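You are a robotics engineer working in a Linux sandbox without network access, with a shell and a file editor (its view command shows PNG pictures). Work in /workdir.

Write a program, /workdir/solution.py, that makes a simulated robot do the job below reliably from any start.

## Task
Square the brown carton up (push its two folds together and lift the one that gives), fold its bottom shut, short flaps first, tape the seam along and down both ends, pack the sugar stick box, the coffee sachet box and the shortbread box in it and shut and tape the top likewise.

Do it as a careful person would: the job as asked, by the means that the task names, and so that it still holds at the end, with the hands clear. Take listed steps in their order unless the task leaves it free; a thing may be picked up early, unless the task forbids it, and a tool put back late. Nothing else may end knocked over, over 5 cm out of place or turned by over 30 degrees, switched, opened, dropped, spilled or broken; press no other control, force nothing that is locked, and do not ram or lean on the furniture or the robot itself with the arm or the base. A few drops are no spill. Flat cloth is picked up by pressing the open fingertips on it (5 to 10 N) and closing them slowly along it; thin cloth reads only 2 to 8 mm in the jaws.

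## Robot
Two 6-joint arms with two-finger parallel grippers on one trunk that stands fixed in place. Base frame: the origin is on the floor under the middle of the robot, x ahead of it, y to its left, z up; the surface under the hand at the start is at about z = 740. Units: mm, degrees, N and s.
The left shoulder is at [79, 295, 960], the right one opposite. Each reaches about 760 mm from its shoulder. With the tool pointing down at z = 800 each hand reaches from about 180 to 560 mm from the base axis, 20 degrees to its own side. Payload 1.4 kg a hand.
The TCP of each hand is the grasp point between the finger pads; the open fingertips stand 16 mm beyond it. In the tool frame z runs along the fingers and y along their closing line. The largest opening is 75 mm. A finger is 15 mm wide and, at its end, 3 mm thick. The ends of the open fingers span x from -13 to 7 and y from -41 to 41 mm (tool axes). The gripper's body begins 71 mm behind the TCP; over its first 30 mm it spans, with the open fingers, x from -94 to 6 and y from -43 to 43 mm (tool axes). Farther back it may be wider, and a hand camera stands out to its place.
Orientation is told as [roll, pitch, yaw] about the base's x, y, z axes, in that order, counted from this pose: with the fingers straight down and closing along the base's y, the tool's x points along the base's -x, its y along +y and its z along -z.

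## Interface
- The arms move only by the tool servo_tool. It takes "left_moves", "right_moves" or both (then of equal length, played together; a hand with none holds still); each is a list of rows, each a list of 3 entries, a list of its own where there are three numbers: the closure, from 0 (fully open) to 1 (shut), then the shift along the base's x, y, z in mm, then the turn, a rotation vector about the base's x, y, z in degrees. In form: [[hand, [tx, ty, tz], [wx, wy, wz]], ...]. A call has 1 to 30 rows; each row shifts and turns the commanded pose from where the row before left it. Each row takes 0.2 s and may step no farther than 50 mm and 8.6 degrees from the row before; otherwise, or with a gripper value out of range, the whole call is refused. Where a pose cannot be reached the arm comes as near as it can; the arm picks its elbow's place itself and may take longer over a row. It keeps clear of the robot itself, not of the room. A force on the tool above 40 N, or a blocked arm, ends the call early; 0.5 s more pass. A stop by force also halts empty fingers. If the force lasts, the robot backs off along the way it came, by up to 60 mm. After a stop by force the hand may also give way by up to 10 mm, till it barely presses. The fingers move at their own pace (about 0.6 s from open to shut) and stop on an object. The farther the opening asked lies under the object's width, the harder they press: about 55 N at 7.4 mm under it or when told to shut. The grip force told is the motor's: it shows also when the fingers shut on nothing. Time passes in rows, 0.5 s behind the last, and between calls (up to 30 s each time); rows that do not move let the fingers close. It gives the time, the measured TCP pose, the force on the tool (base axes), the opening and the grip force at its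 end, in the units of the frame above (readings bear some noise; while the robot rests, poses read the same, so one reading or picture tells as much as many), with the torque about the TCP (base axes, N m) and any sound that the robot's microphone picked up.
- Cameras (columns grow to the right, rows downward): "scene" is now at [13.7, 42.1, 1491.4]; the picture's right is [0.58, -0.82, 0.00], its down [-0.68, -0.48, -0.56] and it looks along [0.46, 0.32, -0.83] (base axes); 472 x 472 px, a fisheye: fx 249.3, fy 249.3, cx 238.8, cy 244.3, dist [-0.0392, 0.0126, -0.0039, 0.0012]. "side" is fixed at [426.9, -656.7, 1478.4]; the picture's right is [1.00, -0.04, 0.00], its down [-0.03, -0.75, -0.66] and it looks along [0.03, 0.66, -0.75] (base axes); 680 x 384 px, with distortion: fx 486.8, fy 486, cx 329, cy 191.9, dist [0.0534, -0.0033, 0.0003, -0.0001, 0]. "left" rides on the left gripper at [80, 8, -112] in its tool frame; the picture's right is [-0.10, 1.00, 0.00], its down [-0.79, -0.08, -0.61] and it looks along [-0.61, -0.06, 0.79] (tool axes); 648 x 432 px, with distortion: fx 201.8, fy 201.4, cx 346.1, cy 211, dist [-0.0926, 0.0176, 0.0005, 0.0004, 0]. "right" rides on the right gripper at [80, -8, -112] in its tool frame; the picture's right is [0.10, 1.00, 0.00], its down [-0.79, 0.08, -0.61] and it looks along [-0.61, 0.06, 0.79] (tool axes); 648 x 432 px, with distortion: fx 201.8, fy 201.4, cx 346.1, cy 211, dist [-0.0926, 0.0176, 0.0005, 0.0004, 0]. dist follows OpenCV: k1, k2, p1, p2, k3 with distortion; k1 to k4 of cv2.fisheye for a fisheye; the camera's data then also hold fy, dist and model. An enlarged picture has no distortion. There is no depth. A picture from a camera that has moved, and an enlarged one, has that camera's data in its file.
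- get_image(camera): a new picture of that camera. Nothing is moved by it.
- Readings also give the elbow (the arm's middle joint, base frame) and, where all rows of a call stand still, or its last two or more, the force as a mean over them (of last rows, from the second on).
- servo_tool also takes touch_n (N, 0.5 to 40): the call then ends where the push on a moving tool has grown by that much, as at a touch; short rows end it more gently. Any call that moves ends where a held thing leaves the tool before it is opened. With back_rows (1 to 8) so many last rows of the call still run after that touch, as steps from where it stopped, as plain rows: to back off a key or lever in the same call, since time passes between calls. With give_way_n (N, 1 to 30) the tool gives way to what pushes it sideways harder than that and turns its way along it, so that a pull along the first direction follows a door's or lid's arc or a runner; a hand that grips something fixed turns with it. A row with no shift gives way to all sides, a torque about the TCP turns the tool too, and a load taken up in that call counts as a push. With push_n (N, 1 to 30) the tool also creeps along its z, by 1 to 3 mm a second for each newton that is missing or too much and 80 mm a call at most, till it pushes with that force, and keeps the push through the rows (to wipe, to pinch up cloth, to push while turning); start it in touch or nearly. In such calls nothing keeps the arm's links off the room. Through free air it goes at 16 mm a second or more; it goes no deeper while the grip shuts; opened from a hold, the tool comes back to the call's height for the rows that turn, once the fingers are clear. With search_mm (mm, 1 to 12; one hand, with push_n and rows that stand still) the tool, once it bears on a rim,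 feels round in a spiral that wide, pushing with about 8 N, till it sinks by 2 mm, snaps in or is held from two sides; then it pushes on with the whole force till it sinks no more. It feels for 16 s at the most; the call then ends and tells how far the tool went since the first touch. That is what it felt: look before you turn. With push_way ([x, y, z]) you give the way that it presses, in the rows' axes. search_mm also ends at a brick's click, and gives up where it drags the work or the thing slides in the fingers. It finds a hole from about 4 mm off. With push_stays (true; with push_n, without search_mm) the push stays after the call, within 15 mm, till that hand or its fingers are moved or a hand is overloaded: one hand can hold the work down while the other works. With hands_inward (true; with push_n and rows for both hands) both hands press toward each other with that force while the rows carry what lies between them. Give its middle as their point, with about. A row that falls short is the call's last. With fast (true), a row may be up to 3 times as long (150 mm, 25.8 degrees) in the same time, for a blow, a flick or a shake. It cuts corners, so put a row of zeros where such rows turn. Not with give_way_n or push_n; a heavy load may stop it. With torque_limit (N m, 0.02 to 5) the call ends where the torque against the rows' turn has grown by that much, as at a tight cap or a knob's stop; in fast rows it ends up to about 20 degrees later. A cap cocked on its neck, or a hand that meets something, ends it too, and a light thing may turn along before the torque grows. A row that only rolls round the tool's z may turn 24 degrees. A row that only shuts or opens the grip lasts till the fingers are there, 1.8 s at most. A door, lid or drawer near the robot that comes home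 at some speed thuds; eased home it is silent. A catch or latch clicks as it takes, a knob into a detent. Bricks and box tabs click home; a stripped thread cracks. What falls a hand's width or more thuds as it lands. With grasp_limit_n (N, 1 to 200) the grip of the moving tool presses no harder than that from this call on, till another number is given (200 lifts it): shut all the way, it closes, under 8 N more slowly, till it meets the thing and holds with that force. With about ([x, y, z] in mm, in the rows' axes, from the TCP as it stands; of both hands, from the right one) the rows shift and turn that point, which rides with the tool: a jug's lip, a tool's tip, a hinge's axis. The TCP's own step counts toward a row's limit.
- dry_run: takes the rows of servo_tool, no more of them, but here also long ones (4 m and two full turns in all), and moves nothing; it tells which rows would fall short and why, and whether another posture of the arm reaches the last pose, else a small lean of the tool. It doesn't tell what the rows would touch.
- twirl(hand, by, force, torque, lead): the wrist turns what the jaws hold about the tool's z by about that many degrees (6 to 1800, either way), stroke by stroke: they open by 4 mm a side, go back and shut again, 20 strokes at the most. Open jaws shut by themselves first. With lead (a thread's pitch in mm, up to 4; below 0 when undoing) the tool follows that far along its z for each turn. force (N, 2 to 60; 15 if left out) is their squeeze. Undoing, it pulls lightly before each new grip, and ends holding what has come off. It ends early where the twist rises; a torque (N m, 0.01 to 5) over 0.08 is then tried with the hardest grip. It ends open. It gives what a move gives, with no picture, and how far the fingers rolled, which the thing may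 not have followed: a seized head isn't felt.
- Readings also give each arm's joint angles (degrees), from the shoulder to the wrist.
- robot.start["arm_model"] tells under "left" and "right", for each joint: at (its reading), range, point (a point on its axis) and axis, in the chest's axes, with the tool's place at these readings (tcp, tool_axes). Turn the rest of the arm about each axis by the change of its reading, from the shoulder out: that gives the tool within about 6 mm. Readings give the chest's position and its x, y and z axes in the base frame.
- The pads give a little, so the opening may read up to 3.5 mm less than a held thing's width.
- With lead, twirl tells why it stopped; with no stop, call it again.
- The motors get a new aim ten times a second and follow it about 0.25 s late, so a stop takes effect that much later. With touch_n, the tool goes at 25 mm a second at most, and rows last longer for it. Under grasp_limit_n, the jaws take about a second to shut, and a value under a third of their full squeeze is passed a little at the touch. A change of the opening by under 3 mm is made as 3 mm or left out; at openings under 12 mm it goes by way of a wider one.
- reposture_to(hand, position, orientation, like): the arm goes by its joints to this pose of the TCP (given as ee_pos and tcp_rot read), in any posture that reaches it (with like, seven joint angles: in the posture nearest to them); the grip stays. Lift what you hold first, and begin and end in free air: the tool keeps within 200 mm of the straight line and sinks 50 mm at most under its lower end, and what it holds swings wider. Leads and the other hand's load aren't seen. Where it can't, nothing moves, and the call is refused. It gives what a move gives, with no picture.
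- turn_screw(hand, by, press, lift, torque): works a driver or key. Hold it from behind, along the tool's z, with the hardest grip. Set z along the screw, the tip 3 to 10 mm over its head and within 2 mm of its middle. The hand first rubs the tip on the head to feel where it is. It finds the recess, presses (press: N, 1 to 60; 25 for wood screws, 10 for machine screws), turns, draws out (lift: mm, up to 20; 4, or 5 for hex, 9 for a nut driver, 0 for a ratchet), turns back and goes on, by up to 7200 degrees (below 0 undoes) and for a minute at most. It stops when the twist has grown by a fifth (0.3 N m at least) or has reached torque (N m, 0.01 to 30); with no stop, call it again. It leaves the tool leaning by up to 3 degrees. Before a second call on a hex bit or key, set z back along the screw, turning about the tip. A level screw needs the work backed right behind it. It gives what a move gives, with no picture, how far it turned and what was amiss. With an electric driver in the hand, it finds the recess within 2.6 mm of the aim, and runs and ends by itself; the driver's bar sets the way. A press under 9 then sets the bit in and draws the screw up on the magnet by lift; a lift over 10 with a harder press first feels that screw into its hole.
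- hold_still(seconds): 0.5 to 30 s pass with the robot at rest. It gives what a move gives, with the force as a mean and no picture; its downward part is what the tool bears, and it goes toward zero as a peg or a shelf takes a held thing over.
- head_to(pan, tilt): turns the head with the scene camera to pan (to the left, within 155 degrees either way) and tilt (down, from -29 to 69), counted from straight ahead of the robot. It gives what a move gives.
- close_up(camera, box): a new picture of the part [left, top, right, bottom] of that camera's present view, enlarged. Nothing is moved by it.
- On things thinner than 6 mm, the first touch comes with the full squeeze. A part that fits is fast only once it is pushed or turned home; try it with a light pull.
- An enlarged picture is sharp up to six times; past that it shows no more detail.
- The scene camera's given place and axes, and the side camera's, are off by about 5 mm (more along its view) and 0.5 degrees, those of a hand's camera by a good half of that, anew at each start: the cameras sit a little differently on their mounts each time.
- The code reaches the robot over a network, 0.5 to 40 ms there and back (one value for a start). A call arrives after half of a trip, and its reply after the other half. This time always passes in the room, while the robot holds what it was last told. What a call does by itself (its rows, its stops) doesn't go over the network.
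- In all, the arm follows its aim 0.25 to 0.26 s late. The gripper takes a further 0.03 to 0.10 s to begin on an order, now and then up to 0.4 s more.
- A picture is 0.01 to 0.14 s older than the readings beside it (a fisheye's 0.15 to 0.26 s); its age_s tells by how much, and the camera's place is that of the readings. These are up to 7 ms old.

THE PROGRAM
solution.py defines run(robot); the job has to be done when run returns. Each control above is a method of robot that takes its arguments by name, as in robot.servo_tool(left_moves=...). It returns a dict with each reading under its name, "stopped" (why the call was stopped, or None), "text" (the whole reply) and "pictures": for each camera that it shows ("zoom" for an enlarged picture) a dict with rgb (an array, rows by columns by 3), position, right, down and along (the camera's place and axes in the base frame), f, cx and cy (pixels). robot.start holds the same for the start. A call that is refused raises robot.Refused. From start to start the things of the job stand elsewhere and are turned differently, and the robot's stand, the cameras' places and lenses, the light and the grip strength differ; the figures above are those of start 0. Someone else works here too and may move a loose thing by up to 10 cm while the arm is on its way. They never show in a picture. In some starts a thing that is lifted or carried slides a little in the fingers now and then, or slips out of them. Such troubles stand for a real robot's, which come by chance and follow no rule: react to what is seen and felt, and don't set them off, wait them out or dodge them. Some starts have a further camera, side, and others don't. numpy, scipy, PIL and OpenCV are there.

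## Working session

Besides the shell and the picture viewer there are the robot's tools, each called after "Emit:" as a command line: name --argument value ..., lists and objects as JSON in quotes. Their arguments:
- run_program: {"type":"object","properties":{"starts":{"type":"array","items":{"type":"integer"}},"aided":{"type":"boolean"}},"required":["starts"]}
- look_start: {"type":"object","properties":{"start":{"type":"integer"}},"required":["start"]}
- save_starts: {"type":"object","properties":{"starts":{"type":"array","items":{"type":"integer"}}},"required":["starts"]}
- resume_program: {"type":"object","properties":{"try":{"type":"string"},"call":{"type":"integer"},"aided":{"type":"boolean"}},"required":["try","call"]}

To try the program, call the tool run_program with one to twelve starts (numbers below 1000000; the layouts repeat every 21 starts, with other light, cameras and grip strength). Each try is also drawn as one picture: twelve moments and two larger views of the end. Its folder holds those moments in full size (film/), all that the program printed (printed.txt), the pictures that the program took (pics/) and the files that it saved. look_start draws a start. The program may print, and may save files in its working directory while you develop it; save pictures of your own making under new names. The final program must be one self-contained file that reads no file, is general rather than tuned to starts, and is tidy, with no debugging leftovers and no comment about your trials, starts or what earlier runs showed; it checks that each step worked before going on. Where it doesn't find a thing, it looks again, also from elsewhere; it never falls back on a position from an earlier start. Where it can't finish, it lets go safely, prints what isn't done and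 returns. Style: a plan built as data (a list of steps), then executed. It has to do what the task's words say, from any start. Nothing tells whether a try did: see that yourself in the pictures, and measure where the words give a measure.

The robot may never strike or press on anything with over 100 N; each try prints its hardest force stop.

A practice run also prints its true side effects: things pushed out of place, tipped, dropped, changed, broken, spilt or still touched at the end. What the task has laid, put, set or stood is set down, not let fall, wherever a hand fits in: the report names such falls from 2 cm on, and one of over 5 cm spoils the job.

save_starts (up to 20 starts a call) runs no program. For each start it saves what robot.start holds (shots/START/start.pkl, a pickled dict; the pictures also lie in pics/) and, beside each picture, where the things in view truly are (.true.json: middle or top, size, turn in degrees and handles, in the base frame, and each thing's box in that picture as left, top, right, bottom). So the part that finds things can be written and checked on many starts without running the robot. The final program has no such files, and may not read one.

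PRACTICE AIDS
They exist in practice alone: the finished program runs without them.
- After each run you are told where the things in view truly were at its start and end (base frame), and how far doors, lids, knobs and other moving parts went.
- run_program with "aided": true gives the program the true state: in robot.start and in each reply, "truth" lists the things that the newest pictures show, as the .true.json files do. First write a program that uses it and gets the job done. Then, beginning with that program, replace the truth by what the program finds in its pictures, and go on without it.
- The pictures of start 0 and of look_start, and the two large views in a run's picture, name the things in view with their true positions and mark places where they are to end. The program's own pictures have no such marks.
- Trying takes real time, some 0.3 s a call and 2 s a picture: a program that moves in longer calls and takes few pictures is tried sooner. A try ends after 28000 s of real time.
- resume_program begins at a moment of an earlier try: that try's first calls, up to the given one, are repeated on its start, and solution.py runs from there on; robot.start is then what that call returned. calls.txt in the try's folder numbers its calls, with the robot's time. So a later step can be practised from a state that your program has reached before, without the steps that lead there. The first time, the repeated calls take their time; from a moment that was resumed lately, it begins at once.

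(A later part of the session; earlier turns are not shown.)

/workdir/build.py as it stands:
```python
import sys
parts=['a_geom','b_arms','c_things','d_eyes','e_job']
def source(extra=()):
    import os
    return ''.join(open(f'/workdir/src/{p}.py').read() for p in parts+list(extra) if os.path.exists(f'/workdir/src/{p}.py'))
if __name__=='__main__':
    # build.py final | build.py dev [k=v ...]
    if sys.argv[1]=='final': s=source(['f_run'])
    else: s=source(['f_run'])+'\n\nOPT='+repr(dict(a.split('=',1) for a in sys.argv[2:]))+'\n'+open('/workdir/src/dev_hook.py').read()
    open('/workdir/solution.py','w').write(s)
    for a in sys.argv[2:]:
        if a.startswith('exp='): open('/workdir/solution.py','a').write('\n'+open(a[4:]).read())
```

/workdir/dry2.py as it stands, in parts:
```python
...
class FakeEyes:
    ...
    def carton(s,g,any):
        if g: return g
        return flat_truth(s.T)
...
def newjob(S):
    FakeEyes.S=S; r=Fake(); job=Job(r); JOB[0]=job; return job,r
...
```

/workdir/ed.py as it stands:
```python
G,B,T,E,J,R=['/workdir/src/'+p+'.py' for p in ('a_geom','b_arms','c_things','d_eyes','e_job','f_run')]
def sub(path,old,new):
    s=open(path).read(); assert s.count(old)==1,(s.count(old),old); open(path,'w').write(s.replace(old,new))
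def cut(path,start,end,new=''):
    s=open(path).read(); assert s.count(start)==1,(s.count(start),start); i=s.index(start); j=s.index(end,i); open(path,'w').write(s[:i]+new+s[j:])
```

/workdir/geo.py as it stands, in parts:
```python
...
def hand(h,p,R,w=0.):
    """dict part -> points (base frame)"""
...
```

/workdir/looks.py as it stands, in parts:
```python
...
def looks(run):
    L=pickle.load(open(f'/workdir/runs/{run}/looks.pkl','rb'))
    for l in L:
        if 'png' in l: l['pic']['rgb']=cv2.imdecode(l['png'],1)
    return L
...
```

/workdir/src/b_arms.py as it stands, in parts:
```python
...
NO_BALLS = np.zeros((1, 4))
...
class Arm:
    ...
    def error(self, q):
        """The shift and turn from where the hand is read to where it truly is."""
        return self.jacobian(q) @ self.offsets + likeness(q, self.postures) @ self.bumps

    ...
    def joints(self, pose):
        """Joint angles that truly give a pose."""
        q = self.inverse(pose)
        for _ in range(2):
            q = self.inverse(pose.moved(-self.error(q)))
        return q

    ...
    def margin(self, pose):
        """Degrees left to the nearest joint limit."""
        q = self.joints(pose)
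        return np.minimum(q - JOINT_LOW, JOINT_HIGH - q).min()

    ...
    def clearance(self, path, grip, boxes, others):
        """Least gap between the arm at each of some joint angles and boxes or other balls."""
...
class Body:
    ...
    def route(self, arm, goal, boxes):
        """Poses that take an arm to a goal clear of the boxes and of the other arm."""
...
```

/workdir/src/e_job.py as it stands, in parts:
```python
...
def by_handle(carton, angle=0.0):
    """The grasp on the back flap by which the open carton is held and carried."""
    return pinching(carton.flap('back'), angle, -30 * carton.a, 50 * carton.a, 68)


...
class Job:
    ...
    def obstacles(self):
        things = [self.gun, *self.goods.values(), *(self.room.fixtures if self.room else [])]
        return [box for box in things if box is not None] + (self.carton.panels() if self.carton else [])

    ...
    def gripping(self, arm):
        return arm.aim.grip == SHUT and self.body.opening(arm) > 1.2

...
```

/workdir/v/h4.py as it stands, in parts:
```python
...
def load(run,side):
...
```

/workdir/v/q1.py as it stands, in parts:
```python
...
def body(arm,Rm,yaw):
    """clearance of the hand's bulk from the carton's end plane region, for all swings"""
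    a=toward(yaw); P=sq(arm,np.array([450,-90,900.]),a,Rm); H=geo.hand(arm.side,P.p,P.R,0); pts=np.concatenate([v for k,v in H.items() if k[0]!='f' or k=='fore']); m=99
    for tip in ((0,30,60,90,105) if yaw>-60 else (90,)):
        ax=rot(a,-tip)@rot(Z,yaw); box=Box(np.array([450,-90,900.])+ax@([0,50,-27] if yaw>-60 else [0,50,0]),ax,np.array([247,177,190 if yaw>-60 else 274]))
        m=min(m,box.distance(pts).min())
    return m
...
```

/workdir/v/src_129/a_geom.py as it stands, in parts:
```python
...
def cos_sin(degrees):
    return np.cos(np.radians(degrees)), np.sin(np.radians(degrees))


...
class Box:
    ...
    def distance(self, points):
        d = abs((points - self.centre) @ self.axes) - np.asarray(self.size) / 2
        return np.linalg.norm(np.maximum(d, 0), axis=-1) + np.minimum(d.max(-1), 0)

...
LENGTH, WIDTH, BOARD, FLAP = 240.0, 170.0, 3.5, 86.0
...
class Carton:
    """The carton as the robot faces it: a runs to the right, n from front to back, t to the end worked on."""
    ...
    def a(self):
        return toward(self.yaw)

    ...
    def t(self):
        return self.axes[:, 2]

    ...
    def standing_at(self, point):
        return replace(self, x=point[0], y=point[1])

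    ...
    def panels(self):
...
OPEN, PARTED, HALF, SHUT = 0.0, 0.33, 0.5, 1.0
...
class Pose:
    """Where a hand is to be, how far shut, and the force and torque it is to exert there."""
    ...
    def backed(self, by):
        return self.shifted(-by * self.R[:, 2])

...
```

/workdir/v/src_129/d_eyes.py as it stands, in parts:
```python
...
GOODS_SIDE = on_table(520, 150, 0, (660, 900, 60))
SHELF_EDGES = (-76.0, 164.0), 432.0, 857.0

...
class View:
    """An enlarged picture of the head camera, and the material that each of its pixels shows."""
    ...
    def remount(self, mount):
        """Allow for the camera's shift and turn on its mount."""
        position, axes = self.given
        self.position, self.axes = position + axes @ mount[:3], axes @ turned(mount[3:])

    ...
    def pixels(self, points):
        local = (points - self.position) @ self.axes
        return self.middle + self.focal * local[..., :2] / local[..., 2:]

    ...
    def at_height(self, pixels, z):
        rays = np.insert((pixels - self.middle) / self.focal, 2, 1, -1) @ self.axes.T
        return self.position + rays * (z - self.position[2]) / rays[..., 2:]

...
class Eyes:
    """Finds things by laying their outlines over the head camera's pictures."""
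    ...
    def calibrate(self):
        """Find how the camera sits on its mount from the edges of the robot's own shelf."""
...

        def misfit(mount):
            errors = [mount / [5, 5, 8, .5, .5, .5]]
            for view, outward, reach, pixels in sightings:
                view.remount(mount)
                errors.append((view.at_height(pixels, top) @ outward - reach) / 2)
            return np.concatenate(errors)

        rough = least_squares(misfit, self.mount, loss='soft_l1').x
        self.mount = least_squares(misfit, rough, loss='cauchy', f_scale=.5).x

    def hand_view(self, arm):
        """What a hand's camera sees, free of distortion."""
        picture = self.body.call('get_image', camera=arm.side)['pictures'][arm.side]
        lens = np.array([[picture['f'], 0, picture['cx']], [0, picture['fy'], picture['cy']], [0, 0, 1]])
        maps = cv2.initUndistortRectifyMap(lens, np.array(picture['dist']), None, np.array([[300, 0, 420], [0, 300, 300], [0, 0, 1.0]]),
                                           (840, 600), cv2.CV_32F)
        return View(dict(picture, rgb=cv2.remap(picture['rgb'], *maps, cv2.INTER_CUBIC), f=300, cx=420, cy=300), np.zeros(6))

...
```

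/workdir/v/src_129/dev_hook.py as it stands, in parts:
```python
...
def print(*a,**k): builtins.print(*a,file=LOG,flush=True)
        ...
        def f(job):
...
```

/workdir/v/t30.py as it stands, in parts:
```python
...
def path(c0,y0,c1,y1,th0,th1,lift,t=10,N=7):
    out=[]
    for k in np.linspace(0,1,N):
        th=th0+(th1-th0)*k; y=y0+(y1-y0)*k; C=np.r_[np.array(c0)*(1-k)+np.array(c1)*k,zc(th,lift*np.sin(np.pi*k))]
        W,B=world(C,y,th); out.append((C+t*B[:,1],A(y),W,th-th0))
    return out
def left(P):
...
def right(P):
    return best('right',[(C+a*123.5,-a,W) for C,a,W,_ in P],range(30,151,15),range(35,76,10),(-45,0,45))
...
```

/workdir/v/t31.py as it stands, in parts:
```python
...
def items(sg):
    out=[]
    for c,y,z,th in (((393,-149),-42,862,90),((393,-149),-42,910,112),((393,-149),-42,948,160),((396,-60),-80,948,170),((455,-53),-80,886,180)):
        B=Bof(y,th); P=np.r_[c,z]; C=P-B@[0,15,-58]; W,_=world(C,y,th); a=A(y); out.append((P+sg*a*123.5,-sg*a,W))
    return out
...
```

```bash
cd /workdir; cat v/e1.py; cat > v/m1.py <<'EOF'
"""m1.py RUN...: replay head calibration"""
import sys,types,pickle,glob,warnings; sys.path.insert(0,'/workdir'); warnings.simplefilter('ignore')
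import build,numpy as np,cv2
M=types.ModuleType('sol'); sys.modules['sol']=M; exec(compile(build.source(),'sol','exec'),M.__dict__)
np.set_printoptions(precision=2,suppress=True,linewidth=200)
ims=[]
for d in [d for a in sys.argv[1:] for d in sorted(glob.glob(f'/workdir/runs/{a}'))]:
    try: L=[l for l in pickle.load(open(d+'/looks.pkl','rb')) if l['kind']=='calibrate']
    except Exception: continue
    if len(L)<2: continue
    e=M.Eyes(None); it=iter(L); views=[]
    def look(p):
        l=next(it); rgb=cv2.imdecode(l['png'],1); v=M.View(dict(l['pic'],rgb=rgb),e.mount,l['wood']); v.rgb=rgb; views.append(v); return v
    e.look=look; S=[]
    def tr(f,ev,arg):
        if ev=='return' and f.f_code.co_name=='calibrate': S.extend(f.f_locals['sightings'])
    sys.setprofile(tr); e.calibrate(); sys.setprofile(None)
    res=[]
    for v,o,r,px in S:
        v.remount(e.mount); x=v.at_height(px,857.)@o-r; res.append(f'{len(x)}:{(abs(x)<1.5).mean():.1f}' if len(x) else '-')
    print(d.split('/')[-1],e.mount,*res)
    if len(sys.argv)==2 and '*' not in sys.argv[1]:
        for v in views:
            im=v.rgb[...,::-1].copy()
            for w,o,r,px in S:
                if w is v:
                    for p in px: cv2.circle(im,p.astype(int),1,(0,0,255),-1)
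            ims.append(cv2.resize(im,(int(im.shape[1]*600/im.shape[0]),600)))
if ims: cv2.imwrite('/workdir/v/a.png',np.hstack(ims))
EOF
python3 v/m1.py '12[0-9]_*' '130_*'; python3 v/m1.py 130_start17
```

```text
"""replay recorded looks through the real Eyes:  e1.py RUN n1 n2 ... (numbers or kinds)"""
import sys; sys.path.insert(0,'/workdir')
from vis import *
Body.measured,Body.opening=REAL
class Rec(RealEyes):
    def look(s,points):
        l=s.l=s.queue.pop(0); s.body.reading=l['reading']
        for a,x in zip(s.body.arms,l['load']): a.load=x
        s.v=View(l['pic'],s.mount,s.wood,s.body.balls()); s.views.append(s.v); return s.v
def evid(e): return np.dstack([np.clip(128+127*e,0,255)]*3).astype(np.uint8)
def replay(runs,show=(),ev=False,recal=False):
    L=withtruth(sum([looks(r) for r in runs],[])); b=Body(Fake()); e=Rec(b); e.views=[]; ims=[]; lab=[]; done=False
    for i,l in enumerate(L):
        k=l['kind']; e.queue=L[i:]; t0=time.time(); out=''; S=None; g=l['g']; E=None; b.reading=l['reading']
        if not recal or e.wood is None or k=='learn_wood': e.mount,e.wood=l['mount'],l['wood']
        if k=='learn_wood': e.learn_wood(); continue
        if k=='calibrate' and recal and not done: e.calibrate(); done=True; print('mount',e.mount[:3],e.mount[3:].round(2).tolist()); continue
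        if not (k in show or l['n'] in show): continue
        if k=='room': r=e.room(); out=f'{r.front} {r.left} {[(f.centre,f.size) for f in r.fixtures]}'; S=[f.points() for f in r.fixtures]
        elif k=='carton':
            c=e.carton(g,l['anywhere']); t=l['c']; S=[p.points() for p in c.panels()] if c else []; E=e.v.cardness()
            out=cstr(c)+' true '+cstr(t)
        elif k=='goods':
            G=e.goods(g,l['anywhere']) or {}; S=[x.points() for x in G.values()]; E=e.v.colouring('red','green','blue')
            out=' '.join(f"{n[:3]} {np.r_[x.centre[:2]-l['T'][n]['centre'][:2],wrapped(heading(x.axes[:,0])-l['T'][n]['yaw'],180)]}" for n,x in G.items())
        elif k=='gun':
            x=e.gun(g,l['anywhere']); t=l['truth'].get('red tape gun'); S=gun_outline(x.centre,x.axes) if x else []; E=e.v.colouring('orange','red')
            out='none' if x is None else f"{x.centre} "+(f"err {np.r_[x.centre[:2]-t['centre'][:2],wrapped(heading(x.axes[:,0])-t['yaw'])]}" if t else '')
        elif k=='roller':
            D.T=l['T']; P,G=true_gun(g[1]); r=e.roller(b.measured(b.right),*g); out=f'read-true {g[0]-P} '+('none' if r is None else f'err {r[0]-P} {turn_between(G,r[1])}')
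            S=gun_outline(r[0]-r[1]@GUN_ROLLER,r[1]) if r else []; E=e.v.colouring('orange','red')
        else: e.look(0); S=[]
        print(l['n'],k,out.replace('  ',' '),f'{time.time()-t0:.1f}s')
        ims.append(draw(l['pic']['rgb'],e.v,S)); lab.append(l['n'])
        if ev and E is not None: ims.append(evid(E)); lab.append('')
    return ims,lab
if __name__=='__main__':
    I=[];B=[]
    for r in sys.argv[1].split(','):
        r,_,n=r.partition(':'); print('==',r); ims,lab=replay(r.split('+'),[int(x) if x.isdigit() else x for x in sys.argv[2:]+n.split(':')],'ev' in sys.argv,'cal' in sys.argv); I+=ims; B+=lab
    if I: sheet(I,min(len(I),4 if len(I)<9 else 6),scale=.8 if len(I)<9 else .6,labels=B)
122_start10 [ 2.45 -8.79 -6.8  -0.36  0.23 -0.56] 53:1.0 53:1.0 41:1.0 49:1.0 53:1.0 38:1.0
122_start11 [ 0.75  1.77  3.59 -0.37 -0.1   0.32] 53:1.0 53:1.0 38:1.0 52:1.0 53:1.0 37:1.0
122_start12 [ 1.43 -3.39 -2.79  0.49 -0.25 -0.12] 53:1.0 53:1.0 39:1.0 52:0.9 53:1.0 38:1.0
122_start3 [ 0.66 -1.81  1.62  0.55 -0.35 -0.38] 53:1.0 53:1.0 39:1.0 52:0.9 53:1.0 39:1.0
122_start4 [-1.36 -0.32 11.03 -0.    0.12  0.12] 53:1.0 53:1.0 39:1.0 50:0.9 53:1.0 32:1.0
122_start5 [ 1.06 -4.06  2.05 -0.56  0.09 -0.05] 53:1.0 53:1.0 40:1.0 53:1.0 53:1.0 36:1.0
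125_start10 [ 2.41 -8.16 -7.32 -0.29  0.24 -0.56] 53:1.0 53:1.0 41:1.0 49:1.0 53:1.0 38:1.0
125_start11 [ 0.75  1.06  4.29 -0.46 -0.1   0.32] 53:1.0 53:1.0 38:1.0 52:0.9 53:1.0 37:1.0
125_start12 [ 1.7  -3.35 -2.88  0.5  -0.27 -0.11] 53:1.0 53:1.0 39:1.0 52:0.9 53:1.0 38:1.0
126_start11 [ 0.76  1.05  4.31 -0.46 -0.1   0.32] 53:1.0 53:1.0 38:1.0 52:0.9 53:1.0 37:1.0
127_start10 [ 1.62 -8.92 -6.81 -0.34  0.28 -0.57] 53:1.0 53:1.0 41:1.0 49:1.0 53:1.0 38:1.0
127_start11 [ 1.15  1.7   3.97 -0.39 -0.12  0.35] 53:1.0 53:1.0 38:1.0 53:1.0 53:1.0 37:1.0
127_start12 [ 1.63 -3.05 -3.02  0.52 -0.27 -0.11] 53:1.0 53:1.0 39:1.0 51:0.9 53:1.0 38:1.0
127_start13 [ -8.   -10.77  27.6   -1.18  -0.01  -0.18] 53:1.0 53:1.0 29:0.8 53:0.5 53:1.0 26:1.0
127_start14 [ 0.22  0.76  1.49  0.26 -0.04 -0.47] 53:1.0 53:1.0 40:1.0 52:1.0 53:1.0 36:1.0
127_start4 [-0.92 -0.75 11.35 -0.04  0.1   0.13] 53:1.0 53:1.0 39:1.0 50:0.9 53:1.0 32:1.0
128_start11 [ 0.55  1.67  4.02 -0.41 -0.1   0.32] 53:1.0 53:1.0 38:1.0 52:1.0 53:1.0 37:1.0
129_start11 [ 0.48  1.04  4.29 -0.46 -0.08  0.31] 53:1.0 53:1.0 38:1.0 51:1.0 53:1.0 37:1.0
130_start11 [ 0.59  0.9   4.39 -0.48 -0.09  0.31] 53:1.0 53:1.0 39:1.0 53:1.0 53:1.0 37:1.0
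130_start12 [ 1.13 -3.4  -2.73  0.49 -0.24 -0.13] 53:1.0 53:1.0 39:1.0 52:0.9 53:1.0 38:1.0
130_start14 [-0.02  0.6   1.78  0.23 -0.04 -0.48] 53:1.0 53:1.0 40:1.0 52:1.0 53:1.0 36:1.0
130_start15 [-1.7  -0.88  0.76 -0.1   0.05 -0.57] 53:0.9 53:1.0 40:1.0 50:0.9 53:1.0 38:1.0
130_start16 [-7.13  0.37  1.97 -0.6   0.14  0.63] 53:1.0 53:1.0 34:0.9 52:1.0 53:1.0 38:1.0
130_start17 [ -6.03 -32.72  36.02  -4.47   0.5   -0.56] 51:1.0 53:1.0 36:0.4 53:0.9 53:1.0 33:0.5
130_start17 [ -6.03 -32.72  36.02  -4.47   0.5   -0.56] 51:1.0 53:1.0 36:0.4 53:0.9 53:1.0 33:0.5
```

View /workdir/v/a.png

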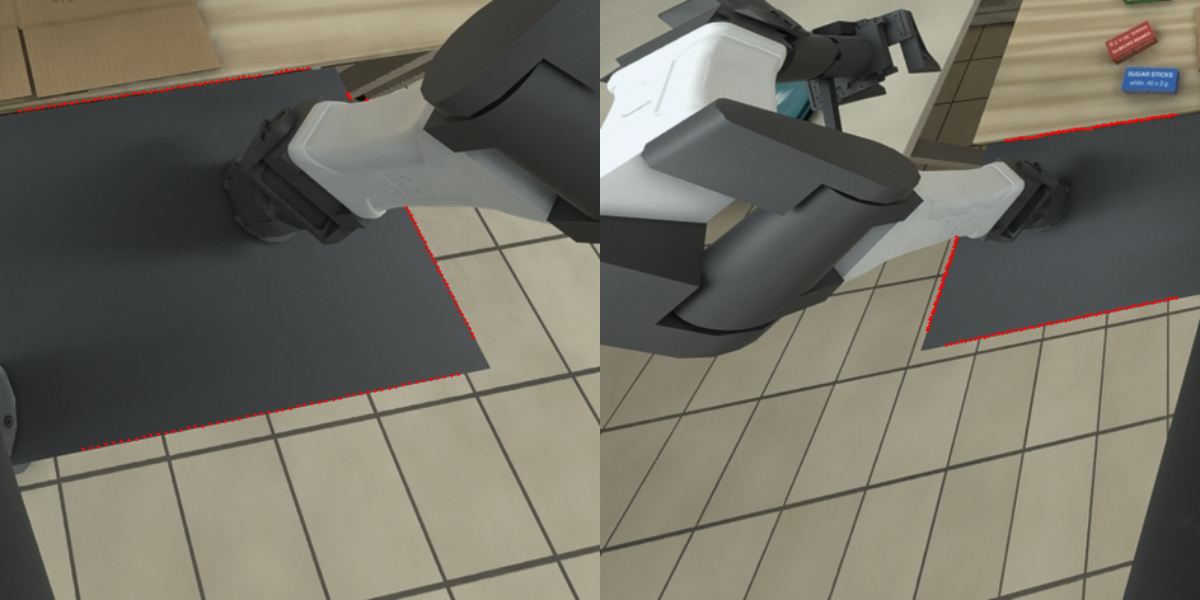

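```bash
cd /workdir; python3 - <<'EOF'
from ed import sub
sub('/workdir/v/m1.py',"res.append(f'{len(x)}:{(abs(x)<1.5).mean():.1f}' if len(x) else '-')","ok=(abs(x)<1.5).mean(); v.remount(np.zeros(6)); P=v.at_height(px,857.); x=P@o; t=P@np.cross([0,0,1],o); k=np.polyfit(t[abs(x-np.median(x))<5],x[abs(x-np.median(x))<5],1); res.append(f'{np.median(x):.0f}/{np.degrees(k[0]):.1f}/{ok:.1f}')")
EOF
python3 v/m1.py '1[12][0-9]_*' '130_*' | sort -t_ -k2,2V | awk '{split($1,a,"_"); if(a[2]!=p) print; p=a[2]}'
```

```text
110_start0 [-1.04 -2.27  3.78  0.03 -0.28  0.23] 160/-0.2/1.0 82/0.0/1.0 439/-0.2/1.0 160/0.0/0.9 81/0.0/1.0 427/0.1/1.0
119_start1 [-1.8   0.31  8.39 -0.52 -0.17 -0.15] 166/0.1/1.0 78/0.2/1.0 439/0.1/0.9 168/0.2/1.0 76/0.2/1.0 433/0.1/1.0
111_start2 [ -4.17 -11.61   9.18  -1.18   0.47  -0.2 ] 164/-0.3/0.9 76/-0.2/1.0 428/-0.1/0.8 164/-0.2/0.4 79/-0.3/1.0 434/-0.0/1.0
111_start3 [ 0.46 -2.14  2.06  0.52 -0.31 -0.35] 153/0.5/1.0 87/0.5/1.0 431/0.1/1.0 158/0.6/0.9 83/0.5/1.0 434/0.9/1.0
116_start4 [-0.59 -0.39 11.08  0.    0.08  0.15] 159/-0.2/1.0 85/-0.2/1.0 438/-0.3/1.0 159/-0.1/0.9 86/-0.2/1.0 437/-0.1/1.0
116_start5 [ 0.96 -2.73  0.85 -0.41  0.09 -0.05] 166/-0.0/1.0 74/-0.1/1.0 429/0.1/1.0 166/-0.0/1.0 74/-0.1/1.0 433/-0.3/1.0
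116_start6 [ 2.14 -4.01 17.53 -0.1  -0.18 -0.02] 153/-0.0/1.0 92/0.1/1.0 437/0.2/1.0 155/0.4/0.9 90/0.1/1.0 441/-0.0/1.0
116_start7 [ 0.09 -1.36  1.36 -0.1  -0.39 -0.14] 162/0.2/1.0 79/0.4/1.0 435/0.2/1.0 165/0.3/0.9 76/0.3/1.0 428/0.4/1.0
119_start8 [ 0.76  1.62  6.15 -0.68  0.11 -0.05] 171/-0.2/0.9 72/-0.0/1.0 434/-0.1/0.9 171/-0.1/0.8 72/-0.1/1.0 437/-0.2/1.0
119_start9 [-0.88 -8.27 -2.02 -0.77  0.33 -0.2 ] 167/0.0/1.0 71/-0.1/1.0 423/0.2/1.0 167/0.0/0.8 72/-0.2/1.0 431/-0.5/1.0
127_start10 [ 1.62 -8.92 -6.81 -0.34  0.28 -0.57] 163/0.4/1.0 73/0.2/1.0 415/0.2/1.0 166/0.4/1.0 72/0.2/1.0 435/0.1/1.0
129_start11 [ 0.48  1.04  4.29 -0.46 -0.08  0.31] 169/-0.3/1.0 73/-0.2/1.0 439/-0.0/1.0 167/-0.2/1.0 74/-0.2/1.0 430/-0.6/1.0
125_start12 [ 1.7  -3.35 -2.88  0.5  -0.27 -0.11] 156/0.3/1.0 83/0.3/1.0 428/-0.2/1.0 158/0.4/0.9 81/0.2/1.0 430/0.7/1.0
127_start13 [ -8.   -10.77  27.6   -1.18  -0.01  -0.18] 153/-0.1/1.0 93/0.1/1.0 446/-0.1/0.8 156/0.3/0.5 92/0.1/1.0 436/-0.4/1.0
127_start14 [ 0.22  0.76  1.49  0.26 -0.04 -0.47] 160/0.4/1.0 81/0.3/1.0 428/0.0/1.0 164/0.4/1.0 78/0.3/1.0 438/0.7/1.0
130_start15 [-1.7  -0.88  0.76 -0.1   0.05 -0.57] 162/0.4/0.9 77/0.3/1.0 427/0.4/1.0 167/0.5/0.9 74/0.3/1.0 436/0.3/1.0
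130_start16 [-7.13  0.37  1.97 -0.6   0.14  0.63] 172/-0.6/1.0 70/-0.5/1.0 446/-0.7/0.9 166/-0.6/1.0 75/-0.6/1.0 420/-0.6/1.0
130_start17 [ -6.03 -32.72  36.02  -4.47   0.5   -0.56] 169/0.2/1.0 74/0.1/1.0 430/0.1/0.4 171/-0.1/0.9 73/-0.0/1.0 435/-0.1/0.5
```

```bash
cd /workdir; cat > v/m2.py <<'EOF'
import sys,types,pickle,glob,warnings; sys.path.insert(0,'/workdir'); warnings.simplefilter('ignore')
import build,numpy as np,cv2
from scipy.optimize import least_squares
M=types.ModuleType('sol'); sys.modules['sol']=M; exec(compile(build.source(),'sol','exec'),M.__dict__)
np.set_printoptions(precision=1,suppress=True,linewidth=200)
data={}
for d in sorted(glob.glob('/workdir/runs/1[123][0-9]_*')):
    try: A=pickle.load(open(d+'/looks.pkl','rb'))
    except Exception: continue
    L=[l for l in A if l['kind']=='calibrate']
    if len(L)<2: continue
    pts=[]
    for l in A:
        if l['kind'] in('goods','gun') and l.get('result') is not None and l['step']=='look round':
            v=M.View(dict(l['pic'],rgb=np.zeros((4,4,3))),l['mount'])
            for k,b in (l['result'].items() if l['kind']=='goods' else [('red tape gun',l['result'])]):
                if k in l['truth']: c=b[2]['centre']; pts.append((v,v.pixels(c),c[2],np.array(l['truth'][k]['centre'])))
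    if len(pts)<4: continue
    data[int(d.split('start')[-1])]=L,pts
out={}
for s,(L,pts) in sorted(data.items()):
    e=M.Eyes(None); it=iter(L)
    def look(p):
        l=next(it); rgb=cv2.imdecode(l['png'],1); return M.View(dict(l['pic'],rgb=rgb),e.mount,l['wood'])
    e.look=look; S=[]
    def tr(f,ev,arg):
        if ev=='return' and f.f_code.co_name=='calibrate': S.extend(f.f_locals['sightings'])
    sys.setprofile(tr); e.calibrate(); sys.setprofile(None)
    def err(m):
        E=[]
        for v,px,z,t in pts: v.remount(m); E.append((v.at_height(px,z)-t)[:2])
        return np.array(E)
    def resid(m):
        R=[]
        for v,o,r,px in S:
            v.remount(m); x=v.at_height(px,857.)@o-r; R+=[np.median(h) for h in np.array_split(x,2)]
        return np.array(R)
    row=[err(np.zeros(6)),err(e.mount)]
    for sig in (.5,1,2): row.append(err(least_squares(lambda m:np.r_[m/[4,4,8,.4,.4,.4],resid(m)/sig],np.zeros(6)).x))
    best=least_squares(lambda m:np.r_[m/[4,4,8,.4,.4,.4],resid(m)/2,err(m).ravel()],np.zeros(6)).x
    print(s,[round(float(np.linalg.norm(r,axis=1).max()),1) for r in row],'best',best,resid(best)); out[s]=[np.sqrt((r**2).sum(1).mean()) for r in row]+list(resid(best))
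print(np.sqrt((np.array(list(out.values()))**2).mean(0))[:5],np.array(list(out.values())).mean(0)[5:])
EOF
python3 v/m2.py
```

```text
0 [8.1, 3.5, 3.7, 3.8, 3.9] best [-2.8 -0.3  2.1  0.2 -0.1  0.1] [-0.7 -0.4  1.6  1.5  0.9  0.9 -0.5 -0.8  1.1  1.1 -1.4 -1.4]
1 [12.4, 5.0, 4.1, 5.1, 5.7] best [-7.   2.1  7.4 -0.4  0.1 -0.5] [ 0.1  0.7  0.8  0.7  1.4  1.  -0.6 -1.1  0.7  0.8 -2.3 -2.3]
2 [10.3, 8.9, 6.1, 6.0, 5.9] best [-3.9  0.2 -2.9  0.1  0.5 -0.1] [-1.2 -0.7  2.9  3.1  1.   1.2  0.6  0.1  2.2  2.1 -0.5 -0.6]
3 [14.4, 4.2, 3.3, 2.6, 2.8] best [-1.9 -3.1  2.8  0.3 -0.1 -0.4] [-0.7 -0.8  1.4  1.7  0.4 -0.2 -0.6  0.1  0.7  0.5 -0.6 -0.9]
4 [4.3, 5.4, 4.5, 4.3, 4.3] best [-2.   2.1  8.8  0.2  0.2 -0. ] [-0.2  0.2  1.3  1.1  1.   1.1 -0.5 -1.   1.8  2.  -1.6 -1.3]
6 [7.6, 4.5, 5.6, 6.9, 7.3] best [-3.3 -3.4 17.9 -0.2  0.2 -0.3] [-1.  -0.6  1.7  2.   0.7  0.5 -1.3 -0.9  1.   0.8 -2.1 -2.2]
7 [7.2, 3.9, 4.1, 2.8, 2.4] best [-1.1  1.6 -0.5  0.2 -0.3 -0.2] [-0.1  0.2  0.9  0.9  0.6  0.4 -0.1 -0.2  0.8  0.9 -1.7 -1.7]
8 [14.6, 7.4, 5.2, 4.4, 3.9] best [-1.5  4.8  2.4 -0.3  0.3 -0.1] [-0.4 -0.1  1.3  1.7  1.2  1.1  0.2  0.1  0.5  0.5 -0.4 -0.7]
9 [16.0, 10.3, 7.2, 7.1, 7.5] best [-7.  -3.  -6.  -0.4  0.8 -0.3] [-1.9 -2.2  3.   3.7  0.4  0.3 -0.8 -0.4  1.1  0.5 -1.4 -1.4]
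10 [20.8, 7.3, 7.2, 7.4, 7.2] best [  0.3  -4.3 -10.9  -0.    0.5  -0.5] [-2.4 -2.9  3.5  4.1 -0.5 -0.2 -1.2 -0.7  1.8  1.3  0.2  0.2]
11 [15.9, 5.5, 5.6, 6.0, 6.5] best [-0.6  1.7  3.7 -0.5  0.2  0.4] [-1.5 -1.9  1.8  2.5  1.1  1.2 -0.5  0.1  0.2 -0.3 -1.1 -1.3]
12 [13.3, 4.8, 3.7, 3.9, 3.8] best [-0.2 -3.  -2.5  0.4 -0.1 -0.2] [-1.1 -1.1  1.6  1.8  0.3  0.3 -1.5 -0.9  1.3  1.4 -1.  -1.3]
13 [11.8, 12.4, 6.4, 5.8, 5.3] best [-6.7 -0.3 16.7  0.   0.1 -0. ] [-1.7 -1.7  2.8  3.3  1.4  0.9 -0.3  1.2  1.7  1.7 -0.8 -0.8]
14 [16.2, 8.4, 10.4, 10.3, 10.2] best [-8.5  1.2  0.3  0.2  0.6 -0.7] [-0.7 -1.   2.3  2.8  1.5  1.4 -0.2 -0.2  0.2 -0.2 -0.6 -1. ]
15 [8.1, 3.6, 3.9, 4.4, 4.7] best [-4.3  0.2  0.6 -0.1  0.3 -0.7] [-1.3 -1.1  1.6  1.8  0.4  0.4 -1.  -0.7  0.9  0.8 -1.3 -1.5]
16 [15.0, 8.7, 7.3, 7.0, 6.9] best [-8.   5.4 -3.6 -0.1  0.2  0.5] [-0.4 -0.2  1.7  1.7  1.9  1.8 -0.8 -1.1  1.7  1.8 -1.  -1. ]
17 [9.7, 44.0, 9.0, 6.6, 6.1] best [-3.5  2.4 -1.3 -0.2  0.4 -0.2] [-0.7 -1.2  3.9  4.8 -0.5 -0.6  0.9  0.9  2.5  2.   0.8  0.5]
[9.  8.3 3.8 3.9 4. ] [-0.9 -0.9  2.   2.3  0.8  0.7 -0.5 -0.3  1.2  1.  -1.  -1.1]
```

```bash
cd /workdir; cat > v/f2.py <<'EOF'
import sys; sys.path.insert(0,'/workdir')
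from ed import *
sub(E,"SHELF_EDGES = (-76.0, 164.0), 432.0, 857.0","SHELF_EDGES = (-77.5, 163.5), 432.0, 857.0")
cut(E,"        def misfit(mount):","    def hand_view",'''        def misfit(mount):
            errors = list(mount / [4, 4, 8, .4, .4, .4])
            for view, outward, reach, pixels in sightings:
                view.remount(mount)
                errors += [np.median(half) / 1.5 for half in np.array_split(view.at_height(pixels, top) @ outward - reach, 2) if len(half) > 5]
            return errors

        self.mount = least_squares(misfit, np.zeros(6), loss='soft_l1', f_scale=2).x

''')
EOF
python3 v/f2.py; python3 v/m2.py | cut -c1-40; cat > v/h1.py <<'EOF'
import sys; sys.path.insert(0,'/workdir')
from dry2 import *
job,r=newjob(1); left=job.left
def tipped(carton, by):
    c, s = cos_sin(by)
    shift = np.cross(Z, carton.a) * (carton.foot * (1 - c) + (WIDTH / 2 + BOARD) * s - by / 2)
    return replace(carton, tip=90 - by).standing_at(carton.centre + shift)
for fl,hooked in ((True,20),(False,35)):
  for x,y,yaw in ((466,-77,-40),(466,-77,-45),(466,-77,-50),(466,-77,-55),(466,-77,-60),(440,-77,-50),(490,-60,-50),(420,-100,-80)):
    c=Carton(x,y,yaw,90,floored=fl); R=by_handle(tipped(c,hooked)).R
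    u=Pose(by_handle(c).p-12*R[:,1],R,OPEN); out=[]
    for b in (55,65,75,85):
        p=u.backed(b); q=left.joints(p); Hn=geo.hand('left',p.p,p.R,75)
        real=min(bx.distance(P).min() for bx in c.panels() for P in Hn.values())
        col=min((np.linalg.norm((P-job.right.base)[:,:2],axis=1)).min() for P in Hn.values())
        out.append(f'{b}: m{left.margin(p):.0f} c{left.clearance([q],OPEN,c.panels(),NO_BALLS)[0]:.0f} real{real:.0f} col{col:.0f}')
    print(fl,x,y,yaw,'direct',round(min(left.margin(by_handle(c)),left.margin(by_handle(c).backed(75)))),*out,sep='  ')
EOF
python3 v/h1.py
```

```text
0 [8.1, 3.2, 3.3, 3.3, 3.2] best [-2.3  
1 [12.4, 4.6, 4.3, 4.4, 4.7] best [-6.2 
2 [10.3, 5.6, 5.9, 5.6, 5.6] best [-3.5 
3 [14.4, 2.2, 3.0, 2.5, 1.8] best [-1.2 
4 [4.3, 4.6, 4.5, 4.5, 4.3] best [-1.2  
6 [7.6, 6.1, 5.0, 6.0, 6.4] best [-2.7 -
7 [7.2, 3.1, 2.8, 3.0, 3.2] best [-0.6  
8 [14.6, 3.7, 3.4, 3.8, 3.7] best [-0.6 
9 [16.0, 6.8, 6.5, 6.6, 6.6] best [-6.  
10 [20.8, 6.6, 6.8, 6.7, 6.4] best [  1.
11 [15.9, 5.6, 5.5, 5.4, 5.8] best [ 0.1
12 [13.3, 3.3, 3.8, 3.5, 3.1] best [ 0.2
13 [11.8, 5.0, 5.6, 5.2, 4.7] best [-6. 
14 [16.2, 10.3, 8.5, 10.1, 10.5] best [-
15 [8.1, 3.8, 4.0, 3.8, 3.9] best [-3.5 
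16 [15.0, 7.1, 6.0, 6.7, 7.0] best [-7.1
17 [9.7, 5.7, 7.7, 6.0, 5.5] best [-2.6 
[9.  3.5 3.5 3.5 3.6] [-1.  -0.9  1.2  1
True  466  -77  -40  direct  6  55: m15 c25 real29 col102  65: m15 c28 real31 col97  75: m14 c32 real34 col92  85: m13 c36 real37 col89
True  466  -77  -45  direct  10  55: m19 c25 real29 col122  65: m18 c28 real31 col119  75: m17 c32 real34 col117  85: m16 c36 real37 col114
True  466  -77  -50  direct  15  55: m23 c25 real29 col146  65: m22 c28 real31 col144  75: m21 c32 real34 col142  85: m20 c36 real37 col138
True  466  -77  -55  direct  12  55: m27 c25 real29 col165  65: m26 c28 real31 col162  75: m25 c32 real34 col158  85: m24 c36 real37 col155
True  466  -77  -60  direct  6  55: m33 c25 real29 col182  65: m31 c28 real31 col180  75: m30 c32 real34 col178  85: m29 c36 real37 col178
True  440  -77  -50  direct  11  55: m20 c25 real29 col136  65: m19 c28 real31 col131  75: m18 c32 real34 col127  85: m17 c32 real37 col123
True  490  -60  -50  direct  15  55: m26 c25 real29 col171  65: m25 c28 real31 col169  75: m24 c32 real34 col168  85: m23 c36 real37 col165
True  420  -100  -80  direct  -13  55: m26 c25 real29 col225  65: m24 c26 real31 col229  75: m22 c27 real34 col233  85: m21 c26 real37 col237
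False  466  -77  -40  direct  6  55: m26 c29 real30 col120  65: m25 c33 real34 col116  75: m24 c36 real38 col112  85: m24 c40 real42 col108
False  466  -77  -45  direct  10  55: m29 c29 real30 col139  65: m28 c33 real34 col137  75: m27 c36 real38 col135  85: m27 c40 real42 col134
False  466  -77  -50  direct  15  55: m32 c29 real30 col162  65: m32 c33 real34 col158  75: m31 c36 real38 col153  85: m30 c40 real42 col149
False  466  -77  -55  direct  12  55: m37 c29 real30 col173  65: m36 c33 real34 col170  75: m35 c36 real38 col167  85: m34 c40 real42 col165
False  466  -77  -60  direct  6  55: m42 c29 real30 col189  65: m41 c33 real34 col188  75: m40 c36 real38 col187  85: m39 c40 real42 col186
False  440  -77  -50  direct  11  55: m30 c29 real30 col144  65: m29 c33 real34 col139  75: m28 c36 real38 col136  85: m27 c40 real42 col133
False  490  -60  -50  direct  15  55: m35 c29 real30 col187  65: m34 c33 real34 col186  75: m34 c36 real38 col182  85: m33 c40 real42 col177
False  420  -100  -80  direct  -13  55: m30 c29 real30 col227  65: m29 c33 real34 col231  75: m27 c36 real38 col235  85: m26 c40 real42 col240
```

```bash
cd /workdir; cat > v/st.py <<'EOF'
"""load a job at a saved state"""
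import sys,pickle; sys.path.insert(0,'/workdir')
from dry2 import *
def unplain(x):
    if isinstance(x,dict): return {k:unplain(v) for k,v in x.items()}
    if isinstance(x,list): return [unplain(v) for v in x]
    if isinstance(x,tuple) and len(x)==3 and isinstance(x[0],str) and x[0]=='__': return getattr(M,x[1])(**unplain(x[2]))
    if isinstance(x,tuple): return tuple(unplain(v) for v in x)
    return x
def load(run,n):
    st=unplain(pickle.load(open(f'/workdir/runs/{run}/states.pkl','rb'))[n]); job,r=newjob(1); job.__dict__.update(st['job'])
    for a,x in zip(job.body.arms,st['arms']): a.__dict__.update(x)
    return job
EOF
cat > v/h2.py <<'EOF'
from st import *
for run,n in (('130_start12',326),):
    job=load(run,n); c=job.carton; left=job.left; print(c)
    P=job.body.route(left,by_handle(c).backed(75).gripping(OPEN),job.obstacles())
    for i,p in enumerate(P):
        if i<len(P)-32: continue
        q=left.joints(p); Hn=geo.hand('left',p.p,p.R,75)
        print(i,p.p.round(),q.round(),round(left.clearance([q],OPEN,c.panels(),NO_BALLS)[0]),min((round(bx.distance(X).min()),k,j) for j,bx in enumerate(c.panels()) for k,X in Hn.items()),left.error(q).round())
EOF
cd v; python3 h2.py; cd ..; grep -n "^3[2-4][0-9] " runs/130_start16/track.txt | cut -d'|' -f1,2,4 | sed 's/  */ /g' | sed -n 10,30p
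```

```text
Carton(x=465.4548771518008, y=-77.3637035630484, yaw=-43.63064233829287, tip=90, corner=90.0, floored=True, flaps={'left': 0.0, 'right': 0.0, 'front': 0.0, 'back': 0.0})
7 [ 432.  472. 1043.] [-23.  -2. 104.  32.  90. -26.] 192 (389, 'f-', 9) [ 3. -3.  6. -3. -4.  1.]
8 [ 451.  457. 1054.] [-19.  -2. 103.  29.  91. -27.] 192 (378, 'f-', 9) [ 2. -3.  7. -3. -4.  0.]
9 [ 470.  440. 1066.] [-16.  -1. 102.  27.  92. -27.] 192 (368, 'f-', 9) [ 2. -3.  7. -3. -4.  0.]
10 [ 487.  421. 1078.] [-12.  -1. 101.  24.  93. -27.] 192 (357, 'f-', 9) [ 1. -3.  8. -3. -4. -0.]
11 [ 503.  400. 1090.] [ -9.  -0. 101.  21.  94. -27.] 192 (347, 'f-', 9) [-0. -4.  8. -4. -4. -0.]
12 [ 517.  377. 1103.] [ -6.   0. 100.  18.  95. -27.] 192 (338, 'f-', 9) [-1. -4.  8. -4. -4. -0.]
13 [ 529.  354. 1116.] [ -2.   1.  99.  15.  96. -27.] 192 (329, 'f-', 9) [-2. -4.  9. -4. -4. -1.]
14 [ 539.  329. 1130.] [  1.   1.  98.  13.  97. -27.] 192 (321, 'f-', 9) [-3. -4.  9. -4. -3. -1.]
15 [ 547.  302. 1143.] [  4.   1.  97.  10.  98. -27.] 192 (314, 'f-', 9) [-4. -4.  9. -4. -3. -1.]
16 [ 553.  275. 1158.] [  8.   2.  97.   7.  99. -27.] 192 (308, 'f-', 9) [-5. -4. 10. -4. -3. -1.]
17 [ 556.  248. 1172.] [ 11.   2.  96.   4. 100. -27.] 192 (302, 'f-', 9) [-5. -3. 10. -4. -3. -1.]
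18 [ 558.  220. 1186.] [ 15.   3.  95.   1. 101. -28.] 192 (295, 'cam', 9) [-6. -3. 10. -4. -3. -2.]
19 [ 557.  192. 1201.] [ 18.   3.  94.  -1. 102. -28.] 192 (283, 'cam', 9) [-7. -3. 10. -4. -3. -2.]
20 [ 554.  164. 1215.] [ 21.   4.  93.  -4. 103. -28.] 191 (272, 'cam', 9) [-8. -3. 11. -4. -3. -2.]
21 [ 559.  141. 1202.] [ 25.   7.  93.  -7. 107. -31.] 190 (253, 'cam', 9) [-8. -3. 10. -4. -3. -2.]
22 [ 562.  118. 1187.] [ 28.   9.  94. -11. 111. -35.] 188 (233, 'cam', 9) [-8. -3. 10. -5. -3. -2.]
23 [ 562.   94. 1172.] [ 32.  12.  94. -14. 115. -39.] 186 (212, 'cam', 9) [-8. -3. 10. -5. -2. -2.]
24 [ 560.   70. 1157.] [ 35.  15.  94. -17. 118. -42.] 184 (191, 'cam', 9) [-7. -3.  9. -5. -2. -2.]
25 [ 555.   46. 1141.] [ 38.  18.  94. -20. 122. -46.] 166 (170, 'cam', 9) [-7. -3.  9. -5. -2. -2.]
26 [ 547.   22. 1125.] [ 42.  21.  94. -23. 126. -49.] 146 (150, 'cam', 9) [-7. -3.  9. -5. -2. -2.]
27 [ 536.   -0. 1108.] [ 45.  24.  94. -26. 130. -53.] 126 (131, 'cam', 9) [-6. -3.  8. -5. -2. -2.]
28 [ 522.  -22. 1091.] [ 49.  27.  95. -29. 134. -57.] 109 (114, 'cam', 9) [-5. -3.  8. -5. -2. -2.]
29 [ 507.  -43. 1074.] [ 52.  30.  95. -32. 137. -60.] 96 (98, 'cam', 9) [-5. -2.  7. -5. -2. -2.]
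30 [ 489.  -62. 1057.] [ 56.  33.  95. -36. 141. -64.] 84 (87, 'cam', 9) [-4. -2.  7. -5. -1. -2.]
31 [ 468.  -79. 1039.] [ 59.  36.  95. -39. 145. -67.] 73 (76, 'cam', 9) [-3. -2.  7. -5. -1. -2.]
32 [ 446.  -94. 1022.] [ 62.  39.  95. -42. 149. -71.] 55 (55, 'f-', 10) [-3. -2.  7. -5. -1. -2.]
33 [ 423. -108. 1004.] [ 66.  42.  95. -45. 153. -75.] 36 (35, 'f-', 10) [-2. -2.  6. -5. -1. -2.]
34 [ 397. -119.  986.] [ 69.  45.  96. -48. 156. -78.] 17 (16, 'f-', 10) [-1. -2.  6. -5. -1. -2.]
35 [ 371. -127.  968.] [ 73.  48.  96. -51. 160. -82.] -1 (2, 'f-', 10) [-1. -2.  6. -5. -1. -2.]
36 [ 343. -133.  950.] [ 76.  51.  96. -54. 164. -85.] -9 (-2, 'f-tip', 10) [ 0. -2.  5. -5. -0. -2.]
37 [ 315. -137.  933.] [ 80.  54.  96. -58. 168. -89.] 12 (18, 'f-tip', 10) [ 1. -2.  5. -5. -0. -2.]
38 [ 287. -138.  915.] [ 83.  57.  96. -61. 171. -93.] 5 (39, 'f+tip', 10) [ 1. -2.  5. -5. -0. -2.]
329:329 servo travel<travel<park | (460,-82) yaw -47 tip 90 | l[259,520,983]75 r[560,-231,898]0
330:330 servo travel<travel<park | (460,-82) yaw -47 tip 90 | l[259,520,983]75 r[262,-524,983]75
331:331 close look<look<carton | (460,-82) yaw -47 tip 90 ? | l[259,520,983]75 r[262,-524,983]75
332:332 close look<look<carton | (460,-82) yaw -47 tip 90 ? | l[259,520,983]75 r[262,-524,983]75
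333:333 close look<look<carton | (460,-82) yaw -47 tip 90 ? | l[259,520,983]75 r[262,-524,983]75
334:334 servo travel<travel<approach | (460,-82) yaw -47 tip 90 | l[465,44,1121]75 r[262,-523,982]75
335:335 servo travel<travel<approach | (444,-96) yaw -49 tip 100 dz 7 l2 f5 b12 | l[280,-137,937]75 r[262,-523,982]75
336:336 close look<look<carton | (444,-96) yaw -49 tip 100 dz 7 l2 f5 b12 | l[280,-137,937]75 r[262,-523,982]75
337:337 servo travel<travel<approach | (454,-93) yaw -44 tip -80 dz -15 l90 r90 f90 b90 | l[343,21,1310]75 r[262,-523,982]75
338:338 servo travel<travel<approach | (454,-100) yaw -44 tip -90 l90 r90 f90 b90 | l[412,-7,1052]75 r[262,-523,982]75
339:339 close look<look<carton | (454,-100) yaw -44 tip -90 l90 r90 f90 b90 | l[412,-7,1052]75 r[262,-523,982]75
340:340 servo travel<travel<approach | (405,-94) yaw -50 tip 96 l2 r-2 f5 b11 | l[275,-164,939]75 r[262,-523,982]75
341:341 close look<look<carton | (405,-94) yaw -50 tip 96 l2 r-2 f5 b11 | l[275,-164,939]75 r[262,-523,982]75
342:342 servo travel<travel<approach | (441,-94) yaw -50 tip -90 l90 r90 f90 b90 | l[374,5,1047]75 r[262,-523,982]75
343:343 close look<look<carton | (441,-94) yaw -50 tip -90 l90 r90 f90 b90 | l[374,5,1047]75 r[262,-523,982]75
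344:344 servo travel<travel<approach | (401,-98) yaw -52 tip 97 l2 f6 b11 | l[261,-159,939]74 r[261,-523,982]75
345:345 get_i post_mortem | (401,-98) yaw -52 tip 97 l2 f6 b11 | l[261,-159,939]74 r[261,-523,982]75
346:346 close post_mortem | (401,-98) yaw -52 tip 97 l2 f6 b11 | l[261,-159,939]74 r[261,-523,982]75
347:347 get_i post_mortem | (401,-98) yaw -52 tip 97 l2 f6 b11 | l[261,-159,939]74 r[261,-523,982]75
348:348 close post_mortem | (401,-98) yaw -52 tip 97 l2 f6 b11 | l[261,-159,939]74 r[261,-523,982]75
349:349 servo let_go | (401,-98) yaw -52 tip 97 l2 f6 b11 | l[262,-159,937]75 r[233,-514,1044]75
```

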